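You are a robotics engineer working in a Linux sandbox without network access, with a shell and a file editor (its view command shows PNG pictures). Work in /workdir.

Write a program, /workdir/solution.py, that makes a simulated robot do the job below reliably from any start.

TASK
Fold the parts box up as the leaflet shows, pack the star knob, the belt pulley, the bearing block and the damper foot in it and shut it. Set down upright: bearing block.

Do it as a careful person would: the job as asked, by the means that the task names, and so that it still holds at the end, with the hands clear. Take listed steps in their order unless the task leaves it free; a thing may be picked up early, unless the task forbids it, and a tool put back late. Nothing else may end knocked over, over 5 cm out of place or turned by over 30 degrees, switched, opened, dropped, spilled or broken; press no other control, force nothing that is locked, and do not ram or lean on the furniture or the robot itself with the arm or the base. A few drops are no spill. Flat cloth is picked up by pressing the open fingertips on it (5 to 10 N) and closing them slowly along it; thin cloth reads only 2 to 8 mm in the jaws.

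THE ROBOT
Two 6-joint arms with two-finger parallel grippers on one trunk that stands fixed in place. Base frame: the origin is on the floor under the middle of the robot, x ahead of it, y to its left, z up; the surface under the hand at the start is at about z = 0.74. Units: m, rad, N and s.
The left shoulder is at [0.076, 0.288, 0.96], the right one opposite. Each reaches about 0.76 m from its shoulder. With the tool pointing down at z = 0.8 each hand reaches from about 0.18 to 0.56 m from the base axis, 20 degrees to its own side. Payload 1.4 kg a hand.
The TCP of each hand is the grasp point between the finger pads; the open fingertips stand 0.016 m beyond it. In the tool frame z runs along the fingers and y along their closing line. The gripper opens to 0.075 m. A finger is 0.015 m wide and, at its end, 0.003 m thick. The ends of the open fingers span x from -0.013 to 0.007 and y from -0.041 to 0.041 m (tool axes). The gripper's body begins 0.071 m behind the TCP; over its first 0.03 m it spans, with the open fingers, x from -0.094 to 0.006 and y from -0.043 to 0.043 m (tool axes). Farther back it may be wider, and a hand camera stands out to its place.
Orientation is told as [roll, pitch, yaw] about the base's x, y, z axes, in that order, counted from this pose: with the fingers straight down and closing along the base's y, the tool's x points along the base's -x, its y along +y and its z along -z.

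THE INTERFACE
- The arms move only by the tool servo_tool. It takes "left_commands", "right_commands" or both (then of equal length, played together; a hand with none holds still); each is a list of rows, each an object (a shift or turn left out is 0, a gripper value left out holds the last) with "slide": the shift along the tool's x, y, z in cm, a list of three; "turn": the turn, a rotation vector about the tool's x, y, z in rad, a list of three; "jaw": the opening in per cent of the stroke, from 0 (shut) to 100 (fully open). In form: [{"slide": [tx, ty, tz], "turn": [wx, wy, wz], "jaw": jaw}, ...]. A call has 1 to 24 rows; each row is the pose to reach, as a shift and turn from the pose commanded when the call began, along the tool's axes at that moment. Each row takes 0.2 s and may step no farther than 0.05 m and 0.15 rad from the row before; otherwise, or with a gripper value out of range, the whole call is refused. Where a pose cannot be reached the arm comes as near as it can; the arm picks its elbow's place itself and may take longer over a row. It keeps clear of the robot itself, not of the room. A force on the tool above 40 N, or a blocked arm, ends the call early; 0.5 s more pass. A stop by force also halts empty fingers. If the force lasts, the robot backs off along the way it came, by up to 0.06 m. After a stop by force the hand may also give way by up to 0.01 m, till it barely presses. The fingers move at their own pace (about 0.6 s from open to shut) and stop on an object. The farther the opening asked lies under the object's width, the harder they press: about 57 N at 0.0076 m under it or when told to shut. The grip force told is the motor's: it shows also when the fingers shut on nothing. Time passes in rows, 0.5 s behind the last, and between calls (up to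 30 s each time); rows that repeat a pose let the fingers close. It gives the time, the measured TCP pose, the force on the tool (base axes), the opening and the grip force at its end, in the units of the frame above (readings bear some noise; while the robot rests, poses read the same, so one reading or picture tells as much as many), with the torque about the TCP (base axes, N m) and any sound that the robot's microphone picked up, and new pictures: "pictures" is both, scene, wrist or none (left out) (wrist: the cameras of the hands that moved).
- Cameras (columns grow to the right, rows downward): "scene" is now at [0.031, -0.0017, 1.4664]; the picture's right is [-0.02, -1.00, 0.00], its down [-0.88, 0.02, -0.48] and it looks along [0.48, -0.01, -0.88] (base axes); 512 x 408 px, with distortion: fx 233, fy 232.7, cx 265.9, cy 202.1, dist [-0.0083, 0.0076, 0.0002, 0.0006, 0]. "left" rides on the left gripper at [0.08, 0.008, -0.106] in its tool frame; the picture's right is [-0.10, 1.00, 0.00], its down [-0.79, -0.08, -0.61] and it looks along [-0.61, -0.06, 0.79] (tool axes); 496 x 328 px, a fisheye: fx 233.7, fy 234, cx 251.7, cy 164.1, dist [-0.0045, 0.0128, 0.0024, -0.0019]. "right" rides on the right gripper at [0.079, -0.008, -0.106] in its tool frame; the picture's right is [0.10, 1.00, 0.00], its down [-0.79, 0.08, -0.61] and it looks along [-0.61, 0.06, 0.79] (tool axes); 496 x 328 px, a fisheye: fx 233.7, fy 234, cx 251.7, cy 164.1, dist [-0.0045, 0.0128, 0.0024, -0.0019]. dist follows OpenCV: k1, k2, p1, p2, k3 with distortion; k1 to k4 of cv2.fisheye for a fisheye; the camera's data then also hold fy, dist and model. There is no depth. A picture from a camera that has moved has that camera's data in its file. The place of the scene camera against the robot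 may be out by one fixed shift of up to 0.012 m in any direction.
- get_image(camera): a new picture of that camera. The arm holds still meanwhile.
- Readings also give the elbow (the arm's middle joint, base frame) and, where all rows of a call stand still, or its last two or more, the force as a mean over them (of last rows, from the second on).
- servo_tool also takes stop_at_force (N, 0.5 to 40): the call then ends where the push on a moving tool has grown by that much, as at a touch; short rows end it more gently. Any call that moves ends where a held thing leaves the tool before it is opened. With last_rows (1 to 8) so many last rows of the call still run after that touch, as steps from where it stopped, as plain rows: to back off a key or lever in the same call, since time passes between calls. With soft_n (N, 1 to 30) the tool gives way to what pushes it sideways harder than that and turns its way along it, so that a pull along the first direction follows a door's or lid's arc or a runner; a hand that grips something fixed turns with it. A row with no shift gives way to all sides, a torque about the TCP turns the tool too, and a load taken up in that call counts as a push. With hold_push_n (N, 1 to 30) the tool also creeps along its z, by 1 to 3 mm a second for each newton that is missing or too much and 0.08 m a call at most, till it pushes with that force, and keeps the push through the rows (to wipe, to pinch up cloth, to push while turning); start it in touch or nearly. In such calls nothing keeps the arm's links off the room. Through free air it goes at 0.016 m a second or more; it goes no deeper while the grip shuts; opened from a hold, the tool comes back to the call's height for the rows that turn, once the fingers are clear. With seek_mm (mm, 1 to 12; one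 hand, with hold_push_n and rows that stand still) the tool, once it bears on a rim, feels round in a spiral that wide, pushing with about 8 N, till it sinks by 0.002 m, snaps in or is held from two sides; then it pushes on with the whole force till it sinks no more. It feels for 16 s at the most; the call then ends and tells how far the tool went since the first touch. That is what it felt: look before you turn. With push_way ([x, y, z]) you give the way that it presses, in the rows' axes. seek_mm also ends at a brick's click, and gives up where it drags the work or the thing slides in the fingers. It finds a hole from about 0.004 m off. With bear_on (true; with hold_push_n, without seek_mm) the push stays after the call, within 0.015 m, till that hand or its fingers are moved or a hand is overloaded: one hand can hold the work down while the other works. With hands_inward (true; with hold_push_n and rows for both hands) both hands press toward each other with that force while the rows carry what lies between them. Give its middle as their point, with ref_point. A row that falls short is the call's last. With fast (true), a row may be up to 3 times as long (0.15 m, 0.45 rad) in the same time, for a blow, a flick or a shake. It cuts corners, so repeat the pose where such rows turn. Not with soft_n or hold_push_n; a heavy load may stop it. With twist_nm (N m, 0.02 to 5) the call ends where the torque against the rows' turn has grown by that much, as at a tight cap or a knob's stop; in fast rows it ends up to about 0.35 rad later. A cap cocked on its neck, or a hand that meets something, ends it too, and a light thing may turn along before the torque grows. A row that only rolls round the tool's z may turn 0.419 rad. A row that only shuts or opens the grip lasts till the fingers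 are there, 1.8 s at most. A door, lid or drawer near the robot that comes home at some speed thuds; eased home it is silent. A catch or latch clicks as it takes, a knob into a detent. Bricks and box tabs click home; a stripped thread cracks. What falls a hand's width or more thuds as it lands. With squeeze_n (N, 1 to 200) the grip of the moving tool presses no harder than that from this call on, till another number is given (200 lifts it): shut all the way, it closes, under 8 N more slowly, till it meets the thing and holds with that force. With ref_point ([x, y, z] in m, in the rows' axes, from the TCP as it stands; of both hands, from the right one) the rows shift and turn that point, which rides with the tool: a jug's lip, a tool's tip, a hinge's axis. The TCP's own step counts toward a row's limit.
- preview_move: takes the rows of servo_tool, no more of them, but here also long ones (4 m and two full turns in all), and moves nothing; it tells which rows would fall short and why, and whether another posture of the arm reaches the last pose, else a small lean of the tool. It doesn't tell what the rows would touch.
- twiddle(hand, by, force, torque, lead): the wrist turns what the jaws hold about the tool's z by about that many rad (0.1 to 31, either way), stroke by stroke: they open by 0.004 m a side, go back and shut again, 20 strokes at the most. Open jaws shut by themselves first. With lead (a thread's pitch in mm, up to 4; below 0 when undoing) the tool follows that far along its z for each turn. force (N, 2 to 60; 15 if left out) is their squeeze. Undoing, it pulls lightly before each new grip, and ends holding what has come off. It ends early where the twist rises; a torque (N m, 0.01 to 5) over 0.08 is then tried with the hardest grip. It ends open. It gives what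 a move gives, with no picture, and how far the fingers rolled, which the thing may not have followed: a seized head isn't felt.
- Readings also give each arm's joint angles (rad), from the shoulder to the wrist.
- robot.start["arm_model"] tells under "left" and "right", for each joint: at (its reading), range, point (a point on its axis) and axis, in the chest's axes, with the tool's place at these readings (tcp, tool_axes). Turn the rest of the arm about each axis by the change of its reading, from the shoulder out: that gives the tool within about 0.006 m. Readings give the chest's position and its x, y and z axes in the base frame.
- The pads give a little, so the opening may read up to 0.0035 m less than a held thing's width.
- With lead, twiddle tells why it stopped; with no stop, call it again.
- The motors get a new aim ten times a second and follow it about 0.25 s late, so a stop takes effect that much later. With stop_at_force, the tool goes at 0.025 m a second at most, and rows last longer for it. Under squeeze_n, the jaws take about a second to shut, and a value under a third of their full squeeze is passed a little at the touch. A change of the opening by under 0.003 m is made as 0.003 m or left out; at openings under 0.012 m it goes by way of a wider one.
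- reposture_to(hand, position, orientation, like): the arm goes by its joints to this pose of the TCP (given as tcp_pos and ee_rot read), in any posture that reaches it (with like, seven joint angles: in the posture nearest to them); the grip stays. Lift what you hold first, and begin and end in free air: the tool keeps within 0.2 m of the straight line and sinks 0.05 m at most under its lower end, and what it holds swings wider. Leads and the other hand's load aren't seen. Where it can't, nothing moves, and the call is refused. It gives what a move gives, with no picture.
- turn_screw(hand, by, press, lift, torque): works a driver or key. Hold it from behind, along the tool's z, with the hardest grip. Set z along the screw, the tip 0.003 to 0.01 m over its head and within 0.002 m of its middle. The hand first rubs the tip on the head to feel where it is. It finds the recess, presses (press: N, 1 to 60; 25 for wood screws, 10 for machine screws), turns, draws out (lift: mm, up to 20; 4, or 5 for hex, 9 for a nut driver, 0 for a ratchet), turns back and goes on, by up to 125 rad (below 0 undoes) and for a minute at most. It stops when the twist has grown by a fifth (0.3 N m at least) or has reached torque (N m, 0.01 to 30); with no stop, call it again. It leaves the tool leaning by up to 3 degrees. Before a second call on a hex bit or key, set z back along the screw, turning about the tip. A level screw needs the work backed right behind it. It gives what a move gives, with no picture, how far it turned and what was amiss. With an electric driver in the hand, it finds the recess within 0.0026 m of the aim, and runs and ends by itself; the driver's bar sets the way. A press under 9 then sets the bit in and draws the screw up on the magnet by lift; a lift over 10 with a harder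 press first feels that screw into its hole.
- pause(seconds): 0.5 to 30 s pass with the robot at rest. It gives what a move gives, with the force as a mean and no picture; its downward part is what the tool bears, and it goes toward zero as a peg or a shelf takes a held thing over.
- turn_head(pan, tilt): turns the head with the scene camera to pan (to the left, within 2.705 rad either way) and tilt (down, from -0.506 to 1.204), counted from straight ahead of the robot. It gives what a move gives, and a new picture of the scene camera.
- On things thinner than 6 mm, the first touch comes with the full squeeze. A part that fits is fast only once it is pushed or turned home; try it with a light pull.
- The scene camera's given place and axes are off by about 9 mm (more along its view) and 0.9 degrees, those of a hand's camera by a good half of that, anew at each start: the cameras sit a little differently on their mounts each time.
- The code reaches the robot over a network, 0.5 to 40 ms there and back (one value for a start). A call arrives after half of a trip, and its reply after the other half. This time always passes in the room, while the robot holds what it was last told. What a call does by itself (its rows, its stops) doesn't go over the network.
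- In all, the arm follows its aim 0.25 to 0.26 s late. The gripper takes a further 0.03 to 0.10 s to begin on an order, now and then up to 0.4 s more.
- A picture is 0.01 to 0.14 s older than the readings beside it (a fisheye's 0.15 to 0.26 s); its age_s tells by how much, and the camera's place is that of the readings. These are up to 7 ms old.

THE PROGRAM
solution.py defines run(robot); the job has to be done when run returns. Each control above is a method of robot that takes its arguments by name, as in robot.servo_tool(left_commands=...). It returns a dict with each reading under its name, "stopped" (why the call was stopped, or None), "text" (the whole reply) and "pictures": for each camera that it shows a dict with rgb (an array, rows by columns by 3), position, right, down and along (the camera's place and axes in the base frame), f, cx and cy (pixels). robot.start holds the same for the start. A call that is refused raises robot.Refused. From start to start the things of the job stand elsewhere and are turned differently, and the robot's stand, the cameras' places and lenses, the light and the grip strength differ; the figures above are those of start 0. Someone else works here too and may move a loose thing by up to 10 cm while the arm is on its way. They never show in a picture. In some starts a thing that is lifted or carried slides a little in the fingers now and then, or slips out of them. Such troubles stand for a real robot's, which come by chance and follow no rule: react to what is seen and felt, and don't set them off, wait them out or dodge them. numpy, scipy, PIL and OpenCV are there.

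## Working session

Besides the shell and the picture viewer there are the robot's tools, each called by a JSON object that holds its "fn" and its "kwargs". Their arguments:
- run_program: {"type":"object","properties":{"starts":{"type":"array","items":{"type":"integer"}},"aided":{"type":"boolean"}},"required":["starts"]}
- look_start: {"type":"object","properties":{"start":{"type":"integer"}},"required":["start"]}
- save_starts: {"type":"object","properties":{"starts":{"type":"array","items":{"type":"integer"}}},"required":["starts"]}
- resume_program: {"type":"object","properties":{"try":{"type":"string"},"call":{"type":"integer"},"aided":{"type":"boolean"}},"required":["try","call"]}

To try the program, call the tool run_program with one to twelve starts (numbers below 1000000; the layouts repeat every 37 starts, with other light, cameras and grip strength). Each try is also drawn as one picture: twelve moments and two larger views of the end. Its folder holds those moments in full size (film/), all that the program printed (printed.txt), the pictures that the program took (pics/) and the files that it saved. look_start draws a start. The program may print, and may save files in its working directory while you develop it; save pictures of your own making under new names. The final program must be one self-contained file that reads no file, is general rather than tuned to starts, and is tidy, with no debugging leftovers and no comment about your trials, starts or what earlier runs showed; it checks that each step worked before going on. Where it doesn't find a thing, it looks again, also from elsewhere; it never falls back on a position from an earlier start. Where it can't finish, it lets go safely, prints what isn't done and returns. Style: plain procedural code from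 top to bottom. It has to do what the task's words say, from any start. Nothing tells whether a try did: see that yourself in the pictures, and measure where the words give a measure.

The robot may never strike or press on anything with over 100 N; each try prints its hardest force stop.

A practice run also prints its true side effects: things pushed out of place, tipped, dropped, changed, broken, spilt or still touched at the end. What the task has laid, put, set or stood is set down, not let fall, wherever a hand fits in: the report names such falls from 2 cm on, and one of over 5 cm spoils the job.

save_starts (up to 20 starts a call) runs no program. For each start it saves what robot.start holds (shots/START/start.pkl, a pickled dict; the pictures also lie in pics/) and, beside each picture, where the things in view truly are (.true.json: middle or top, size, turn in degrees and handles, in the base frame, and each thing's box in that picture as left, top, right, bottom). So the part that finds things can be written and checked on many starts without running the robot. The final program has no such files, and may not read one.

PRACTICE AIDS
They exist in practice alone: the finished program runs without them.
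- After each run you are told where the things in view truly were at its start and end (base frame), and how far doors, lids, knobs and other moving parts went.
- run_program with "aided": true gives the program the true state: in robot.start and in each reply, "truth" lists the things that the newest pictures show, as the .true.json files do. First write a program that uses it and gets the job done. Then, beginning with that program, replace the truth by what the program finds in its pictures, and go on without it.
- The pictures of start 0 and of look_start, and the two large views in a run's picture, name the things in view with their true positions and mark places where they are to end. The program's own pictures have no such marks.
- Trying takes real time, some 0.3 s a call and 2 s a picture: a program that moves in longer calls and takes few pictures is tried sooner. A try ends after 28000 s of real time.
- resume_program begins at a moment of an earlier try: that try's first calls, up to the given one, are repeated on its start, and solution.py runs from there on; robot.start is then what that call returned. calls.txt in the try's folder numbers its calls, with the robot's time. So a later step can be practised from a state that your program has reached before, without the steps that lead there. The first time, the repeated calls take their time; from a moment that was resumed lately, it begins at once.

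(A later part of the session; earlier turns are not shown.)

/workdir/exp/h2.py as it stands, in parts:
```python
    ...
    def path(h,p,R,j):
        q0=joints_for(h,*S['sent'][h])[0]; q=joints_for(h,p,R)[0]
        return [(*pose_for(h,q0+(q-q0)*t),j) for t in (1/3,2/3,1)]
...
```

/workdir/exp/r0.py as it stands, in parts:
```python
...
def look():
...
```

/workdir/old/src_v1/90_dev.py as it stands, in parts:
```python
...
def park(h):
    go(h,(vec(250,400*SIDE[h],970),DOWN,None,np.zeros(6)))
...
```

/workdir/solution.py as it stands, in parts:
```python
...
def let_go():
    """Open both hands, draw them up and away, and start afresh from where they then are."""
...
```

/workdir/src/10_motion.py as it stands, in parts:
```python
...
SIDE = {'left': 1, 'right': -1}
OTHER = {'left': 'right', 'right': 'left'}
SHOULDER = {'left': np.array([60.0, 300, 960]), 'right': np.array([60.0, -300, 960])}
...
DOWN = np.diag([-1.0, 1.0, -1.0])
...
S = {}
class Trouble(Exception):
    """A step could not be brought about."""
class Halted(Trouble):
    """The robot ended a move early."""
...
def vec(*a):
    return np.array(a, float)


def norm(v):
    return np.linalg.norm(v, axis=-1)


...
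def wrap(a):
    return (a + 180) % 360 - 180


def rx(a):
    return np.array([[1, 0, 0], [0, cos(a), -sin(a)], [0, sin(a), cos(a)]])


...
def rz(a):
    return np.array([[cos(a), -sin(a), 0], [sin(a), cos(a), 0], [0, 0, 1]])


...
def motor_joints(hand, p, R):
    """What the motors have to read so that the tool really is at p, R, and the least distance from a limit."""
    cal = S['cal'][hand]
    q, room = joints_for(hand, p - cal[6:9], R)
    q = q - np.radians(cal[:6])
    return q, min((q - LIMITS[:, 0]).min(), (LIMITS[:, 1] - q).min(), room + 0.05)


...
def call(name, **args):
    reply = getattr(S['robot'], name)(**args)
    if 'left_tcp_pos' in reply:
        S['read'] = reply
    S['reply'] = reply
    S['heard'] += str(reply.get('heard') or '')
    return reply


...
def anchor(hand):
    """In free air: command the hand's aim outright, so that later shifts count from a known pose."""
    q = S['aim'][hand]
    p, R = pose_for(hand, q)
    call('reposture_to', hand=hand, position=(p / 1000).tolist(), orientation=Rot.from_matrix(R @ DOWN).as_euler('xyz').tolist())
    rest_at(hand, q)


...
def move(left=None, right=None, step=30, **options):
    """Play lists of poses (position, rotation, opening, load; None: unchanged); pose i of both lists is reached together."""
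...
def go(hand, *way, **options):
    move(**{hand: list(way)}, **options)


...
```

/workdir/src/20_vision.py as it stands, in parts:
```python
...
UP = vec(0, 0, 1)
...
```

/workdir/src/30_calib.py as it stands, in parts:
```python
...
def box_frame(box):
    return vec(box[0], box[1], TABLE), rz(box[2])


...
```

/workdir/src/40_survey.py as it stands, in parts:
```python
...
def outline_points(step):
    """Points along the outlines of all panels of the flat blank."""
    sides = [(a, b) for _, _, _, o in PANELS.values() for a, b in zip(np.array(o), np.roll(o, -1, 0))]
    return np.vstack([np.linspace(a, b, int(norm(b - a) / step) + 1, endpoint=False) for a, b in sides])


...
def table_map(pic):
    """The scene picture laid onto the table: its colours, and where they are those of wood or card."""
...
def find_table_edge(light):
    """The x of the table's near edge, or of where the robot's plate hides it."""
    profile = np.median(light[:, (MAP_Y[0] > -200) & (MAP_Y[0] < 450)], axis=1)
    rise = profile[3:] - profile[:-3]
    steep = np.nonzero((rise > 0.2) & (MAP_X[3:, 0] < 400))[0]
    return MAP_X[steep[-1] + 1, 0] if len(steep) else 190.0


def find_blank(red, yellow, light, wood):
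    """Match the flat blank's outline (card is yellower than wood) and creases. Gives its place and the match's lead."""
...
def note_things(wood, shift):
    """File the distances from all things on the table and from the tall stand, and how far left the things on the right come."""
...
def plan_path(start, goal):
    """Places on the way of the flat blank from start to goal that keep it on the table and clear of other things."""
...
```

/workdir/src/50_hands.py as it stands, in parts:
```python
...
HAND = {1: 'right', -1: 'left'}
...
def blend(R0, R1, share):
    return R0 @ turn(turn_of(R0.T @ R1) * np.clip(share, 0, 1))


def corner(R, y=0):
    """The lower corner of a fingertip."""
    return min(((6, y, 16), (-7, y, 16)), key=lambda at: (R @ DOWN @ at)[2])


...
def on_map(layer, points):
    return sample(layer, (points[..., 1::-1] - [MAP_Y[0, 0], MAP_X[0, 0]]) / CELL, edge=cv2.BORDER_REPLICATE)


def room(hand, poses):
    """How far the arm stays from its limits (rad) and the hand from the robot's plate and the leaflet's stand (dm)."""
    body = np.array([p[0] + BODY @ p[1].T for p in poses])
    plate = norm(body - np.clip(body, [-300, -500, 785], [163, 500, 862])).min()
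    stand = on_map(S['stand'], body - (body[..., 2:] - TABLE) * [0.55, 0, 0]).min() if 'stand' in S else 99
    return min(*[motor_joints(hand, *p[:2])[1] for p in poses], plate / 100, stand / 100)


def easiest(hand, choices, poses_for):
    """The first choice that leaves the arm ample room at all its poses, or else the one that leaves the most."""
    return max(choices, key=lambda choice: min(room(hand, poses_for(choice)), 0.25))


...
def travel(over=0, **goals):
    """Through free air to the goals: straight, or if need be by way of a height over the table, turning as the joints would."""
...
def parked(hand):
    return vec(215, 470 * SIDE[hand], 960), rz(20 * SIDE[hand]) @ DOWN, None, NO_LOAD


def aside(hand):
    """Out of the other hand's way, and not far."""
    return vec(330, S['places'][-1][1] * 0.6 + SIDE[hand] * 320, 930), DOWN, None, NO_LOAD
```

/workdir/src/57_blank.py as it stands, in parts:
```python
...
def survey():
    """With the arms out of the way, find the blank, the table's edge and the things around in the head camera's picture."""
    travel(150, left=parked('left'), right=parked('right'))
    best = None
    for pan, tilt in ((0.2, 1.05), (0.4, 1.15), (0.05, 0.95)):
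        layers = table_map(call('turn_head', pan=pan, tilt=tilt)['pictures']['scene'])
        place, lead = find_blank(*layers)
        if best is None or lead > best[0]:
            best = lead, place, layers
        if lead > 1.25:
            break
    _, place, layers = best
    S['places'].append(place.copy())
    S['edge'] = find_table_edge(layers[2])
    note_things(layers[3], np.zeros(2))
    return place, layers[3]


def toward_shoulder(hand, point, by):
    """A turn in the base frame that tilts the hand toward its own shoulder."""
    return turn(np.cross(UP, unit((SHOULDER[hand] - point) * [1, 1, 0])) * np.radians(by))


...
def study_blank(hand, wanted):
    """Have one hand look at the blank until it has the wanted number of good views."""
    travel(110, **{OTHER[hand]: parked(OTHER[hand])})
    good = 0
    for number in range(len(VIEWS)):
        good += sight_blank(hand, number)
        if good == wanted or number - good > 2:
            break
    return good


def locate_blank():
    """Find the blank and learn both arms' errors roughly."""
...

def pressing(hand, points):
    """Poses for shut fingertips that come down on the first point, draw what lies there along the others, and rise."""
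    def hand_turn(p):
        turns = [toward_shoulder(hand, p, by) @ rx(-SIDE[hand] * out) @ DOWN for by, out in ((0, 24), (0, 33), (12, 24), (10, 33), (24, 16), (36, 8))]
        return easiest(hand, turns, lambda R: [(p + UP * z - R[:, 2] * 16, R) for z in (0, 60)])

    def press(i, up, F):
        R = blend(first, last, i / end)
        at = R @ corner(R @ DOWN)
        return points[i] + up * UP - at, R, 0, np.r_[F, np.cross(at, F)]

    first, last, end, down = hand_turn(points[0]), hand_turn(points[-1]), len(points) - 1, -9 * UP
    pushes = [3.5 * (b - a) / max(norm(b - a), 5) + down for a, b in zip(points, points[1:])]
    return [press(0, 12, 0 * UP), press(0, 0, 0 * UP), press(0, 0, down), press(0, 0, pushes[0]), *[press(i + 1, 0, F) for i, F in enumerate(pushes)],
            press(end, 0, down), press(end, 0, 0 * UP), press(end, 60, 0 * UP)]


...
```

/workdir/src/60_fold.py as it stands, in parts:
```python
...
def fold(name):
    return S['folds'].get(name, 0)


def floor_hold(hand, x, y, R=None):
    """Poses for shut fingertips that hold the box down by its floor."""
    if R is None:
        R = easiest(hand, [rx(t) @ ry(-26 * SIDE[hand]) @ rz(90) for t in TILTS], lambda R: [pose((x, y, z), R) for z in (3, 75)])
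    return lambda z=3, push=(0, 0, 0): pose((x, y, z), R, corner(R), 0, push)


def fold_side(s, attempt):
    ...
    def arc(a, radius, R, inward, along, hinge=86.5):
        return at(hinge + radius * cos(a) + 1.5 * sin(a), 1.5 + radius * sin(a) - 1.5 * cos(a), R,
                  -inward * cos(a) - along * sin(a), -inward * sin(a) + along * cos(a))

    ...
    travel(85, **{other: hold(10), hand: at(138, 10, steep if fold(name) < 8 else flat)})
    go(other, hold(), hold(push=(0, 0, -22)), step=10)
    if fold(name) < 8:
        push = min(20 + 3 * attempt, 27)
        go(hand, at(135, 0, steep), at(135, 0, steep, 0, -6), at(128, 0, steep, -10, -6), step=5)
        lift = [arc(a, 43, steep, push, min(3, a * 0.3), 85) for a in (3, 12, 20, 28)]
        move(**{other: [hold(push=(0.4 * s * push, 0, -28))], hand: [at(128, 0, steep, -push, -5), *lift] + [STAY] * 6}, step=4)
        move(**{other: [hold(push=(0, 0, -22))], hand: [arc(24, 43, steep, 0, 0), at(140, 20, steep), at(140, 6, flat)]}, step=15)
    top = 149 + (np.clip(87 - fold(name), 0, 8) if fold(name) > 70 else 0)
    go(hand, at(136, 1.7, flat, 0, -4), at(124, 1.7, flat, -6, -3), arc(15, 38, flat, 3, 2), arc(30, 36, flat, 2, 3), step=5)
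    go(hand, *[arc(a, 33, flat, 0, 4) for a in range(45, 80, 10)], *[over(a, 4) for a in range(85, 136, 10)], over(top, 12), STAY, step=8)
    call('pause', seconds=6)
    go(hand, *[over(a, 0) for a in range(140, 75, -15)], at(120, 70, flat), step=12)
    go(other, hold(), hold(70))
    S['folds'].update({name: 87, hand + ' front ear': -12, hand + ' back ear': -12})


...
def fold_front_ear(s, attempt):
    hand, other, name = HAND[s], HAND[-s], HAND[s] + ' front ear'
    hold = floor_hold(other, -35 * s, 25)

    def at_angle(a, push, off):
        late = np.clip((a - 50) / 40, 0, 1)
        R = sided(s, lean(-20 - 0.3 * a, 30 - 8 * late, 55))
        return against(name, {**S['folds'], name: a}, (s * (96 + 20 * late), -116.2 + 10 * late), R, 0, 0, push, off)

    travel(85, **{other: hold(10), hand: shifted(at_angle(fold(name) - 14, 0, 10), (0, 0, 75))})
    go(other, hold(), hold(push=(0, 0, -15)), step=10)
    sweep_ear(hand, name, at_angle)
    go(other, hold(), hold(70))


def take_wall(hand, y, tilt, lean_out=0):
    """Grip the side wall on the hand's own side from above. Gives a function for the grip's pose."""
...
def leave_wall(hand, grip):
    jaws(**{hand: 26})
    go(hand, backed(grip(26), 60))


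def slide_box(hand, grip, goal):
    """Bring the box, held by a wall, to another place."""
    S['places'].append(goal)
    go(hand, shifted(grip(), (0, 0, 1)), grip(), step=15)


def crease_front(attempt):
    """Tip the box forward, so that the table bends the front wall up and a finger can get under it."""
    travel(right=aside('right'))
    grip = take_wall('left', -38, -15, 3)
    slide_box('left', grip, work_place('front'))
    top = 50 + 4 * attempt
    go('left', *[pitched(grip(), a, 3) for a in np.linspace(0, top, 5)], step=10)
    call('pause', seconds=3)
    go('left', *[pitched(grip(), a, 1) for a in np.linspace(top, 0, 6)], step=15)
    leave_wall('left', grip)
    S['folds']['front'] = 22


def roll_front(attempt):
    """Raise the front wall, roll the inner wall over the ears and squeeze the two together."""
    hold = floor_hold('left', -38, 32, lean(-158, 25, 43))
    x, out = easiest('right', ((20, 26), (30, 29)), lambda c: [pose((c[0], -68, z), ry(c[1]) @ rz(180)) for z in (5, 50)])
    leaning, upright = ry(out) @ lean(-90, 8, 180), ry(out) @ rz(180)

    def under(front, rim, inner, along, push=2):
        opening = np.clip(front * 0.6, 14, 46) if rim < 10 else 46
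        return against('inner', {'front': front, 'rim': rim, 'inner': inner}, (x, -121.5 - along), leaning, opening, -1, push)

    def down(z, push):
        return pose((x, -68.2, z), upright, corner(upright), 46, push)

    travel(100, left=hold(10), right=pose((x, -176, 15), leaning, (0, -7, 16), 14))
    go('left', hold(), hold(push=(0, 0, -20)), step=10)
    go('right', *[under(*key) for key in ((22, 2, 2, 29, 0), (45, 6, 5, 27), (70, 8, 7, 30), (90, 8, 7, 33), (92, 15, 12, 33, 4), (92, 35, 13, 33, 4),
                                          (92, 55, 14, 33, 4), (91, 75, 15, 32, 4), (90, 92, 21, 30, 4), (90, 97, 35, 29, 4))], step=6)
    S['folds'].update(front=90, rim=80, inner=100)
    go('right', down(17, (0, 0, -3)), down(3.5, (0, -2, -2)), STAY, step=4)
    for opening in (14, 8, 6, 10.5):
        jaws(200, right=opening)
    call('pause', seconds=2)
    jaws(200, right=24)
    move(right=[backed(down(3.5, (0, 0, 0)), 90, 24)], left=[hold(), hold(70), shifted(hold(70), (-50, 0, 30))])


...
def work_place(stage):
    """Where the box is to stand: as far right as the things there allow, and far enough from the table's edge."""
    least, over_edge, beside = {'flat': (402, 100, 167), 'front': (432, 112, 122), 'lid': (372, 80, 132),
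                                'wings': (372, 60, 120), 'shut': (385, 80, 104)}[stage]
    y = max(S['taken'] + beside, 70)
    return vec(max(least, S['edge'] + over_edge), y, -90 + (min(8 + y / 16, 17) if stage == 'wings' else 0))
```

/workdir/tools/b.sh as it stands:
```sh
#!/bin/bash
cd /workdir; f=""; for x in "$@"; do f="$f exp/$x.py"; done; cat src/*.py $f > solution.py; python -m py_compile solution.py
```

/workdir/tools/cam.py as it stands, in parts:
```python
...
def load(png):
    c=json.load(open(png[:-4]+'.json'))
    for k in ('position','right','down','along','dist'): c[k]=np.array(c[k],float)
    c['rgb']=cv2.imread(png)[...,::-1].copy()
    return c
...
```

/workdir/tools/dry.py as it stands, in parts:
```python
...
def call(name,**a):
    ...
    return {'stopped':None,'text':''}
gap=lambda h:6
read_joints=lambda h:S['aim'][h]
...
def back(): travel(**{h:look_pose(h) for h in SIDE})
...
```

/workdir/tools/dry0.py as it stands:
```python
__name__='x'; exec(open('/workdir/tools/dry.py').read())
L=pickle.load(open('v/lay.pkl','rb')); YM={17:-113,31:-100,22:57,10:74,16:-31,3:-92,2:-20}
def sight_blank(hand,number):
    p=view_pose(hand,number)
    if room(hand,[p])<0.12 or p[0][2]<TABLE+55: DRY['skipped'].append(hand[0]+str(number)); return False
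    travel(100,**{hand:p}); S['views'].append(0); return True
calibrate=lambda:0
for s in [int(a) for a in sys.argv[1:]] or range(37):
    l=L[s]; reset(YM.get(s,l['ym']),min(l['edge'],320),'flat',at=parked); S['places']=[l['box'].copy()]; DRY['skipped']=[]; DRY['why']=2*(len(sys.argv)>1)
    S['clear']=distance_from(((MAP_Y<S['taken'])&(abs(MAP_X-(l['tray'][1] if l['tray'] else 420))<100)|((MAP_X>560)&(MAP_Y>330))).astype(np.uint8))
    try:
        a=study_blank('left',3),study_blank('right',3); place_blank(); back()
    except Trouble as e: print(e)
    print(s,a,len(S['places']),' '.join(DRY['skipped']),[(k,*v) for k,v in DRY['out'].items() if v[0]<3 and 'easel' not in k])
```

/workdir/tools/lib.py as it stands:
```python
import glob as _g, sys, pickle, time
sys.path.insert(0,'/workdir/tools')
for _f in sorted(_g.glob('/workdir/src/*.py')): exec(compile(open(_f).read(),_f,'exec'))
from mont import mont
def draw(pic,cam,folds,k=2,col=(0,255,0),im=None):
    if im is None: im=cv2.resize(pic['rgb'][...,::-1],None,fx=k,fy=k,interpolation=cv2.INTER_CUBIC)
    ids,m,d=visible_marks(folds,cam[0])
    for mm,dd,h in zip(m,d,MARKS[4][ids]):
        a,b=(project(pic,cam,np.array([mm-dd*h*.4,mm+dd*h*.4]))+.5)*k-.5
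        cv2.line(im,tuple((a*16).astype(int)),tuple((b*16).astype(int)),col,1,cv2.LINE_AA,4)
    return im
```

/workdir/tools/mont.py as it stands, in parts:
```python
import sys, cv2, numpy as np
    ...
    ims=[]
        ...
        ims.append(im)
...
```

View /workdir/runs/073_start2/film.png

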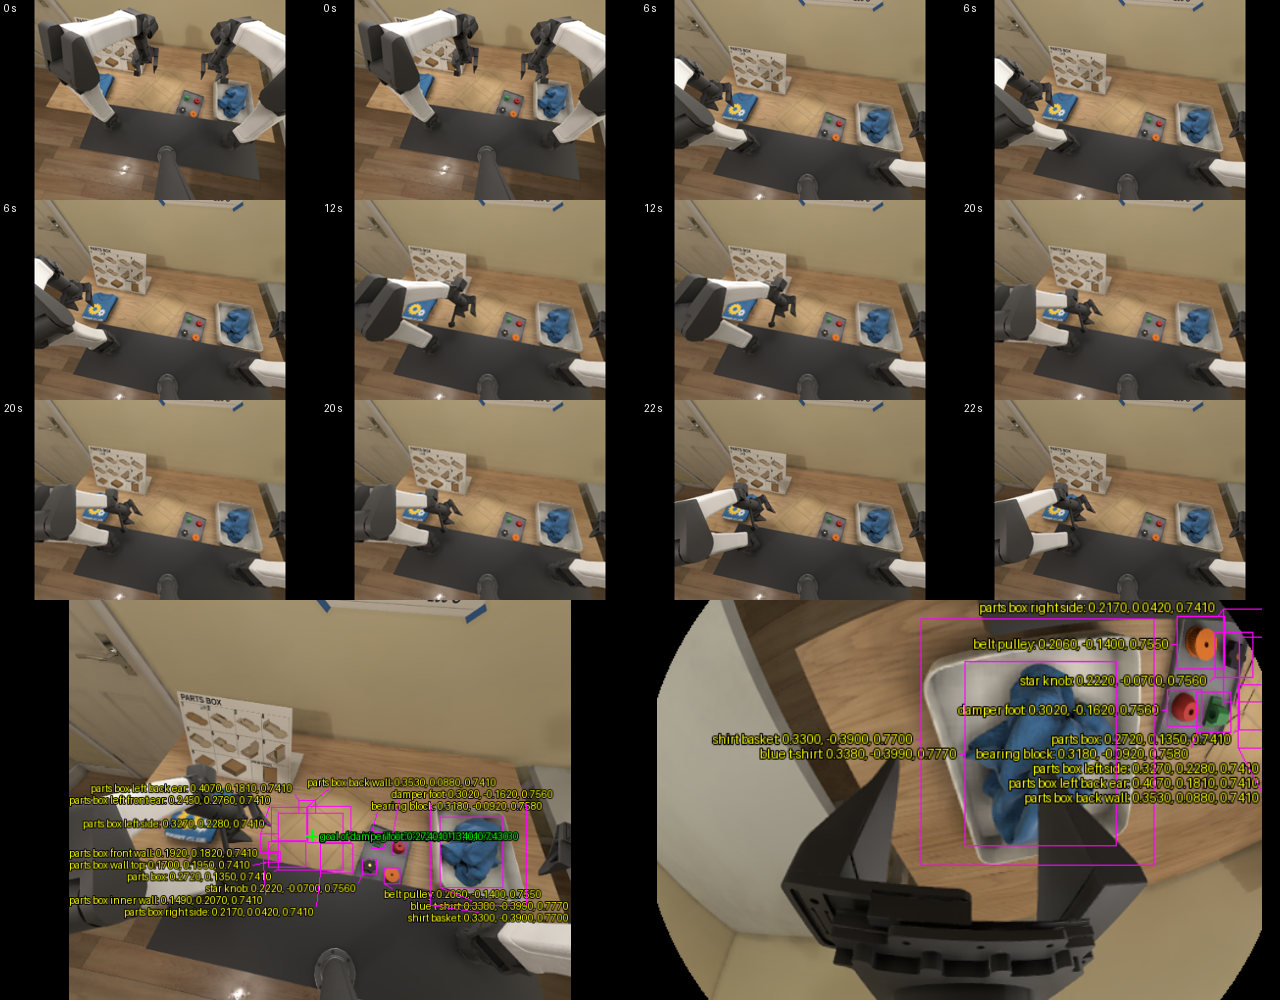

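```bash
cd /workdir; python - <<'E'
import re
def sub(f,a,b,n=1):
    s=open(f).read(); assert a in s,(f,a); open(f,'w').write(s.replace(a,b,n))
sub('src/50_hands.py','''    """How far the arm stays from its limits (rad) and the hand from the robot's plate and the leaflet's stand (dm)."""''',
 '''    """How far the arm stays from its limits (rad) and the hand from the robot's plate, its shoulder and the leaflet's stand (dm)."""''')
sub('src/50_hands.py','''    stand = on_map(''','''    shoulder = norm((body - SHOULDER[hand])[..., :2]).min() - 85
    stand = on_map(''')
sub('src/50_hands.py','plate / 100, stand / 100)','plate / 100, shoulder / 100, stand / 100)')
sub('src/50_hands.py','''def aside(hand):''','''def park(*hands):
    """Draw the hands back beside the robot; by the joints, where the direct way is barred."""
    try:
        travel(130, **{hand: parked(hand) for hand in hands})
    except Halted:
        let_go()
        for hand in hands:
            S['aim'][hand] = motor_joints(hand, *parked(hand)[:2])[0]
            anchor(hand)


def aside(hand):''')
sub('src/10_motion.py','''    reply = getattr(S['robot'], name)(**args)
''','''    try:
        reply = getattr(S['robot'], name)(**args)
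    except S['robot'].Refused as refusal:
        raise Halted('a move was refused: %s' % refusal)
''')
sub('src/57_blank.py',"travel(150, left=parked('left'), right=parked('right'))","park(*SIDE)")
sub('src/57_blank.py',"travel(110, **{OTHER[hand]: parked(OTHER[hand])})","park(OTHER[hand])")
s=open('src/57_blank.py').read()
i=s.index('def pressing(')
s=s[:i]+'''def pressing_turn(hand, point):
    """A turn of the hand for pressing on a point of the table, and the room that it leaves the arm."""
    def poses(R):
        return [(point + UP * z - R[:, 2] * 16, R) for z in (0, 60)]

    turns = [toward_shoulder(hand, point, by) @ rx(-SIDE[hand] * out) @ DOWN for by, out in ((0, 24), (0, 33), (12, 24), (10, 33), (24, 16), (36, 8))]
    R = easiest(hand, turns, poses)
    return R, room(hand, poses(R))


def pressing(hand, points):
    """Poses for shut fingertips that come down on the first point, draw what lies there along the others, and rise."""
    def press(i, up, F):
        R = blend(first, last, i / end)
        at = R @ corner(R @ DOWN)
        return points[i] + up * UP - at, R, 0, np.r_[F, np.cross(at, F)]

    first, last, end, down = pressing_turn(hand, points[0])[0], pressing_turn(hand, points[-1])[0], len(points) - 1, -9 * UP
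    pushes = [5.5 * (b - a) / max(norm(b - a), 5) + down for a, b in zip(points, points[1:])]
    points = [*points[:-1], points[-1] + (pushes[-1] - down) * 0.6]
    return [press(0, 12, 0 * UP), press(0, 0, 0 * UP), press(0, 0, down), press(0, 0, pushes[0]), *[press(i + 1, 0, F) for i, F in enumerate(pushes)],
            press(end, 0, down), press(end, 0, 0 * UP), press(end, 60, 0 * UP)]


def drag_blank(path):
    """Press on two small panels of the blank (on large ones the fingers slip) and draw it along the places of a path, as far as they reach."""
    tracks = [np.array([c + B @ vec(x * s, y, 3) for c, B in map(box_frame, path)]) for x, y in ((108, -96), (108, 93), (98, 192)) for s in (1, -1)]
    good = {hand: [np.array([p[0] > S['edge'] + 20 and pressing_turn(hand, p)[1] > 0.17 for p in track]) for track in tracks] for hand in SIDE}

    def reach(pair):
        apart = tracks[pair[0]] - tracks[pair[1]]
        fine = good['left'][pair[0]] & good['right'][pair[1]] & (apart[:, 1] > 110) & (norm(apart) > 180)
        return int(np.cumprod(fine).sum()), -max(pair) // 4, apart[:, 1].mean()

    pair = max([(a, b) for a in range(6) for b in range(6)], key=reach)
    count = reach(pair)[0]
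    if count < 2:
        raise Trouble('the blank cannot be reached with both hands')
    ways = {hand: pressing(hand, tracks[i][:count]) for hand, i in zip(('left', 'right'), pair)}
    travel(70, **{hand: way[0] for hand, way in ways.items()})
    move(**ways, step=12)
    S['places'].append(path[count - 1])


def flat_place():
    """The work place for the flat blank, shifted a little where something stands in the way."""
    shifts = [vec(x, y, yaw) for x in (0, -8) for y in (0, 10) for yaw in (0, -3, -6)]
    clear = [on_map(S['clear'], (c + np.insert(outline_points(30), 2, 0, 1) @ B.T)[None]).min() for c, B in map(box_frame, work_place('flat') + shifts)]
    return work_place('flat') + shifts[np.argmax(np.minimum(clear, 10) - np.abs(shifts) @ [0.2, 0.2, 1])]


def place_blank():
    """Draw the blank to where both hands can work on it, and calibrate the arms there."""
    for _ in range(7):
        goal = flat_place()
        if norm(S['places'][-1][:2] - goal[:2]) < 10 and abs(wrap(S['places'][-1][2] - goal[2])) < 4:
            break
        try:
            drag_blank(plan_path(S['places'][-1], goal))
        except Halted:
            let_go()
            locate_blank()
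        if not study_blank('left', 2):
            locate_blank()
    rough = len(S['views'])
    if study_blank('right', 8) < 5 or study_blank('left', 8) < 5:
        raise Trouble('the arms could not be calibrated on the blank')
    del S['views'][:rough]
    calibrate()
'''
open('src/57_blank.py','w').write(s)
sub('src/60_fold.py',"'flat': (402, 100, 167)","'flat': (402, 100, 160)")
sub('src/60_fold.py','''    top = 149 + (np.clip(87''','''    if s < 0 and fold('right side') < 12:
        pin, tipped = floor_hold(other, 100, 0), [arc(a, 204, flat, 0.5, 1, -86.5) for a in (3, 10, 20, 30, 40)]
        go(other, hold(), hold(12), pin(12), pin(), pin(push=(0, 0, -16)), step=15)
        go(hand, at(136, 1.7, flat, 0, -4), at(122, 1.7, flat, -6, -3), step=5)
        go(hand, *tipped, step=12)
        call('pause', seconds=4)
        go(hand, *tipped[::-1], at(128, 3, flat), at(140, 6, flat), step=15)
        go(other, pin(), pin(35), hold(20), hold(), hold(push=(0, 0, -22)), step=15)
        S['folds']['right side'] = 20
    top = 149 + (np.clip(87''')
sub('src/60_fold.py','''    go(hand, at(136, 1.7, flat, 0, -4), at(124, 1.7, flat, -6, -3), arc(15, 38, flat, 3, 2), arc(30, 36, flat, 2, 3), step=5)
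''','''    low = [at(136, 1.7, flat, 0, -4), at(124, 1.7, flat, -6, -3)] if fold(name) < 14 else [at(138, 5, flat), at(126, 5, flat)]
    go(hand, *low, arc(15, 38, flat, 3, 2), arc(30, 36, flat, 2, 3), step=5)
''')
sub('tools/dry0.py',"print(s,a,len(S['places'])","print(s,len(S['places'])")
E
cat >> tools/dry.py <<'E'
E
python tools/dry0.py 2>&1 | tail -40; python tools/dry.py ls rs re le
```

```text
0 2  [('rtray', -24, 135)]
1 3  []
2 2  [('rplate', -13, 134), ('rtray', -35, 135)]
3 2  [('rtray', 2, 135)]
4 2  []
5 2 r1 r7 [('rtray', 1, 135)]
6 2 r7 [('rtray', -8, 135)]
7 2  []
8 2  [('rreach', -1, 135), ('rtray', -24, 135)]
9 3 r1 r7 [('rtray', -21, 135)]
the blank cannot be reached with both hands
10 2  [('rreach', -3, 0)]
11 2 r7 [('rtray', -6, 135)]
12 2  []
13 2  [('rtray', -25, 135)]
14 4  []
15 2  [('rtray', -20, 135)]
16 2  [('rtray', -26, 135)]
17 2  []
18 2 r7 [('rtray', 1, 135)]
19 2  []
20 2 r7 []
21 2  []
22 2 l2 r1 r7 [('rplate', -13, 0)]
23 2  []
24 2  [('rtray', -29, 135)]
25 2  []
26 2 r7 [('rtray', -8, 135)]
27 2  []
28 3 r7 []
29 2 r7 []
30 2 r7 [('rtray', -1, 135)]
31 2  [('rtray', -16, 135)]
32 2  []
33 2  []
34 2  []
35 2  []
36 2  []
ls 48s 
rs 29s rtray@45 -100:2 -45:-8 0:-8 39:-10 60:-9 | arms@44 0:6 39:-4 60:-2 108:-5 105:-5 | rtray@57 108:-12 105:-12 | rtable@57 108:8 105:8
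re 25s rtray@68 all -150:5 108:-10 | rplate@69 -150:9 -100:9 -45:9 0:9 60:9 108:9 105:9 | rreach@69 108:8
le 24s lplate@69 -150:6 -100:6 -45:6 0:6 60:6 108:6 105:6 | rreach@0 108:5 105:7
```

```bash
cd /workdir; sed -n 20,66p src/60_fold.py; grep -n "def drag_blank" -A22 src/57_blank.py | head -30
```

```text
def fold_side(s, attempt):
    """Lift a side wall's edge by friction until it stays off the table, then get under it and bend it far in."""
    hand, other, name = HAND[s], HAND[-s], HAND[s] + ' side'
    hold = floor_hold(other, 45 if s < 0 else -38, 0)
    tilt = easiest(hand, TILTS, lambda t: [pose((x * s, 0, z), rx(t) @ ry(by * s) @ rz(90), (0, -15 * s, 16))
                                           for x, z, by in ((125, 0, 5), (138, 70, 5), (55, 20, 44))])
    steep, flat = [rx(tilt) @ ry(by * s) @ rz(90) for by in (5, 35)]

    def at(x, z, R, outward=0, up=0):
        return pose((s * x, 0, z), R, corner(R, -15 * s), 30, (s * outward, 0, up))

    def arc(a, radius, R, inward, along, hinge=86.5):
        return at(hinge + radius * cos(a) + 1.5 * sin(a), 1.5 + radius * sin(a) - 1.5 * cos(a), R,
                  -inward * cos(a) - along * sin(a), -inward * sin(a) + along * cos(a))

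    def over(a, push):
        return against(name, {name: a}, (s * 120.5, 0), rx(tilt) @ ry((35 + max(a - 85, 0) / 7) * s) @ rz(90), 30, -s, push)

    travel(85, **{other: hold(10), hand: at(138, 10, steep if fold(name) < 8 else flat)})
    go(other, hold(), hold(push=(0, 0, -22)), step=10)
    if fold(name) < 8:
        push = min(20 + 3 * attempt, 27)
        go(hand, at(135, 0, steep), at(135, 0, steep, 0, -6), at(128, 0, steep, -10, -6), step=5)
        lift = [arc(a, 43, steep, push, min(3, a * 0.3), 85) for a in (3, 12, 20, 28)]
        move(**{other: [hold(push=(0.4 * s * push, 0, -28))], hand: [at(128, 0, steep, -push, -5), *lift] + [STAY] * 6}, step=4)
        move(**{other: [hold(push=(0, 0, -22))], hand: [arc(24, 43, steep, 0, 0), at(140, 20, steep), at(140, 6, flat)]}, step=15)
    if s < 0 and fold('right side') < 12:
        pin, tipped = floor_hold(other, 100, 0), [arc(a, 204, flat, 0.5, 1, -86.5) for a in (3, 10, 20, 30, 40)]
        go(other, hold(), hold(12), pin(12), pin(), pin(push=(0, 0, -16)), step=15)
        go(hand, at(136, 1.7, flat, 0, -4), at(122, 1.7, flat, -6, -3), step=5)
        go(hand, *tipped, step=12)
        call('pause', seconds=4)
        go(hand, *tipped[::-1], at(128, 3, flat), at(140, 6, flat), step=15)
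        go(other, pin(), pin(35), hold(20), hold(), hold(push=(0, 0, -22)), step=15)
        S['folds']['right side'] = 20
    top = 149 + (np.clip(87 - fold(name), 0, 8) if fold(name) > 70 else 0)
    low = [at(136, 1.7, flat, 0, -4), at(124, 1.7, flat, -6, -3)] if fold(name) < 14 else [at(138, 5, flat), at(126, 5, flat)]
    go(hand, *low, arc(15, 38, flat, 3, 2), arc(30, 36, flat, 2, 3), step=5)
    go(hand, *[arc(a, 33, flat, 0, 4) for a in range(45, 80, 10)], *[over(a, 4) for a in range(85, 136, 10)], over(top, 12), STAY, step=8)
    call('pause', seconds=6)
    go(hand, *[over(a, 0) for a in range(140, 75, -15)], at(120, 70, flat), step=12)
    go(other, hold(), hold(70))
    S['folds'].update({name: 87, hand + ' front ear': -12, hand + ' back ear': -12})


def sweep_ear(hand, name, at_angle):
    """Bend an ear far in with the shut fingertips; at_angle(angle, push, off) gives their pose."""
119:def drag_blank(path):
120-    """Press on two small panels of the blank (on large ones the fingers slip) and draw it along the places of a path, as far as they reach."""
121-    tracks = [np.array([c + B @ vec(x * s, y, 3) for c, B in map(box_frame, path)]) for x, y in ((108, -96), (108, 93), (98, 192)) for s in (1, -1)]
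122-    good = {hand: [np.array([p[0] > S['edge'] + 20 and pressing_turn(hand, p)[1] > 0.17 for p in track]) for track in tracks] for hand in SIDE}
123-
124-    def reach(pair):
125-        apart = tracks[pair[0]] - tracks[pair[1]]
126-        fine = good['left'][pair[0]] & good['right'][pair[1]] & (apart[:, 1] > 110) & (norm(apart) > 180)
127-        return int(np.cumprod(fine).sum()), -max(pair) // 4, apart[:, 1].mean()
128-
129-    pair = max([(a, b) for a in range(6) for b in range(6)], key=reach)
130-    count = reach(pair)[0]
131-    if count < 2:
132-        raise Trouble('the blank cannot be reached with both hands')
133-    ways = {hand: pressing(hand, tracks[i][:count]) for hand, i in zip(('left', 'right'), pair)}
134-    travel(70, **{hand: way[0] for hand, way in ways.items()})
135-    move(**ways, step=12)
136-    S['places'].append(path[count - 1])
137-
138-
139-def flat_place():
140-    """The work place for the flat blank, shifted a little where something stands in the way."""
141-    shifts = [vec(x, y, yaw) for x in (0, -8) for y in (0, 10) for yaw in (0, -3, -6)]
```

```bash
cd /workdir; cat > /tmp/a.py <<'E'
exec(open('/workdir/tools/lib.py').read())
R=pickle.load(open('/workdir/runs/073_start10/rec.pkl','rb')); r=[r for r in R if r['tag']=='scene'][0]; pic=r['pic']
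m=table_map(pic); S['edge']=find_table_edge(m[2]); pl,lead=find_blank(*m); S['places']=[pl]; note_things(m[3],np.zeros(2)); S['cal']={h:np.zeros(15) for h in SIDE}
t=time.time(); path=plan_path(pl,flat_place()); print(time.time()-t)
tracks = [np.array([c + B @ vec(x * s, y, 3) for c, B in map(box_frame, path)]) for x, y in ((108, -96), (108, 93), (98, 192)) for s in (1, -1)]
for i,p in enumerate(path):
    print(np.round(p),' '.join('(%d,%d)%s%s'%(*tr[i][:2],'L' if pressing_turn('left',tr[i])[1]>.17 else '-','R' if pressing_turn('right',tr[i])[1]>.17 else '-') for tr in tracks), round(on_map(S['clear'],(box_frame(p)[0]+np.insert(outline_points(30),2,0,1)@rz(p[2]).T)[None]).min()))
print(time.time()-t)
E
python /tmp/a.py; python tools/maps.py 073
```

```text
0.1706693172454834
[415. 237.  25.] (553,195)L- (357,104)LR (473,366)L- (278,275)-- (422,452)L- (245,369)-- 11
[400. 240.  17.] (530,178)L- (323,117)LR (476,359)L- (269,298)-- (439,451)L- (251,396)-- 22
[380. 240.   8.] (500,160)LR (286,129)LR (473,347)L- (259,316)-- (449,443)L- (255,416)-- 33
[360. 240.  -0.] (467,143)LR (251,144)-- (468,332)L- (252,333)-- (458,431)L- (262,432)-- 29
[340. 240.  -9.] (432,128)LR (218,161)-- (460,315)L- (247,348)-- (465,414)L- (272,444)-- 25
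[330. 240. -17.] (404,116)LR (198,180)-- (460,297)L- (254,360)-- (480,394)L- (292,452)L- 23
[320. 230. -26.] (375,96)LR (181,190)-- (457,267)L- (262,360)-- (491,360)L- (314,445)L- 24
[310. 220. -34.] (345,80)LR (166,200)-- (451,236)L- (272,357)-- (498,324)L- (336,433)L- 17
[300. 210. -42.] (314,66)LR (155,212)-- (442,205)LR (283,351)L- (501,285)L- (357,417)L- 16
[300. 200. -51.] (293,55)LR (157,223)-- (440,174)LR (303,342)L- (510,245)L- (387,397)L- 12
[300. 190. -59.] (272,48)-- (162,233)-- (435,144)LR (324,330)L- (515,203)L- (415,372)L- 20
[300. 190. -68.] (252,53)-- (170,253)-- (427,125)LR (345,325)L- (514,172)LR (440,353)L- 17
[330. 190. -76.] (262,62)-- (210,271)-- (446,107)LR (394,317)L- (539,140)LR (492,331)L- 16
[360. 190. -85.] (274,73)-- (254,288)-- (462,91)LR (442,306)L- (560,110)LR (541,305)-- 12
[402. 217. -93.] (300,114)LR (311,329)L- (489,104)LR (500,319)L- (588,109)L- (598,304)-- 14
0.42209672927856445
start10 [415. 237.  25.] 1.69 195.0 57.0
_start2 [ 257.  132. -120.] 1.67 168.0 -36.0
start26 [431. 279. -95.] 1.43 267.0 108.0
```

View /workdir/v/a.png

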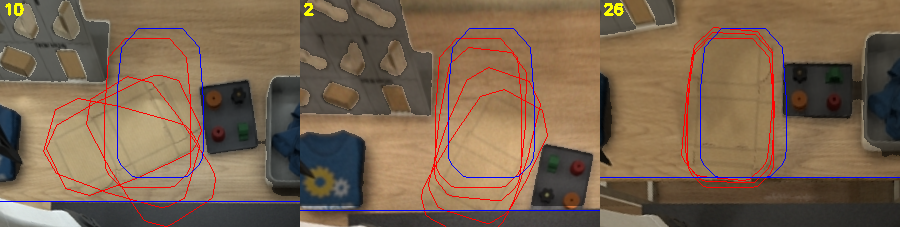

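```bash
cd /workdir; cat > tools/ed.py <<'E'
def sub(f,a,b,n=1):
    f='/workdir/'+f; s=open(f).read(); assert a in s,(f,a); open(f,'w').write(s.replace(a,b,n))
def between(f,a,b,new):
    f='/workdir/'+f; s=open(f).read(); i=s.index(a); j=s.index(b,i+1) if b else len(s); open(f,'w').write(s[:i]+new+s[j:])
E
python - <<'E'
exec(open('/workdir/tools/ed.py').read())
between('src/57_blank.py','    tracks = [np.array','    if count < 2','''    spots = [vec(x * s, y, 3) for x, y in ((108, -96), (108, 93), (98, 192), (118, 0)) for s in (1, -1)]
    tracks = [np.array([c + B @ at for c, B in map(box_frame, path)]) for at in spots]
    rooms = {hand: np.array([[pressing_turn(hand, p)[1] * (p[0] > S['edge'] + 20) for p in track] for track in tracks]) for hand in SIDE}

    def reach(pair):
        apart, least = tracks[pair[0]] - tracks[pair[1]], np.minimum(rooms['left'][pair[0]], rooms['right'][pair[1]])
        ample, tight = [int(np.cumprod((least > need) & (apart[:, 1] > 110) & (norm(apart) > 180)).sum()) for need in (0.17, 0.08)]
        return (ample if ample > 1 else min(tight, 3)), ample > 1, apart[:, 1].mean()

    pair = max([(a, b) for a in range(8) for b in range(8)], key=lambda pair: (reach(pair)[0] * (1 if max(pair) < 6 else 0.5), reach(pair)))
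    count = reach(pair)[0]
''')
sub('src/60_fold.py','''def crease_front(''','''def straighten(goal):
    """If the box has slid off its work place, take it by the left wall and bring it back."""
    off = S['places'][-1] - goal
    if fold('left side') > 70 and (norm(off[:2]) > 16 or abs(wrap(off[2])) > 7):
        travel(right=aside('right'))
        grip = take_wall('left', 0, 5)
        slide_box('left', grip, goal)
        leave_wall('left', grip)
        look()


def crease_front(''')
sub('src/60_fold.py','''    hand, other, name = HAND[s], HAND[-s], HAND[s] + ' side'
''','''    hand, other, name = HAND[s], HAND[-s], HAND[s] + ' side'
    straighten(flat_place())
''')
sub('src/60_fold.py','''    hand, other, name = HAND[s], HAND[-s], HAND[s] + ' front ear'
''','''    hand, other, name = HAND[s], HAND[-s], HAND[s] + ' front ear'
    straighten(flat_place())
''')
sub('src/60_fold.py','''    hold = floor_hold('left', -38, 32''','''    straighten(work_place('front'))
    hold = floor_hold('left', -38, 32''')
sub('tools/dry.py',"gap=lambda h:6","gap=lambda h:6; straighten=lambda g:0")
sub('tools/dry0.py',"if v[0]<3 and 'easel' not in k]","if v[0]<3 and 'easel' not in k and 'tray' not in k]")
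E
python tools/dry0.py 1 9 10 14 35 22 28 5 2>&1 | tail -40; tools/b.sh r0 r1
```

```text
1 3  []
9 3 r1 r7 []
10 5 r7 [('rreach', -3, 0)]
14 4  []
35 2  []
right [200. 158. 840.] [ 69.  35.  94.  36.  93. 109.] 25 -8 0.15
right [206. 176. 830.] [ 69.  40.  88.  37.  93. 110.] 25 -13 0.15
22 2 l2 r1 r7 [('rplate', -13, 0)]
28 2 r7 [('rreach', -9, 135)]
5 2 r1 r7 []
```

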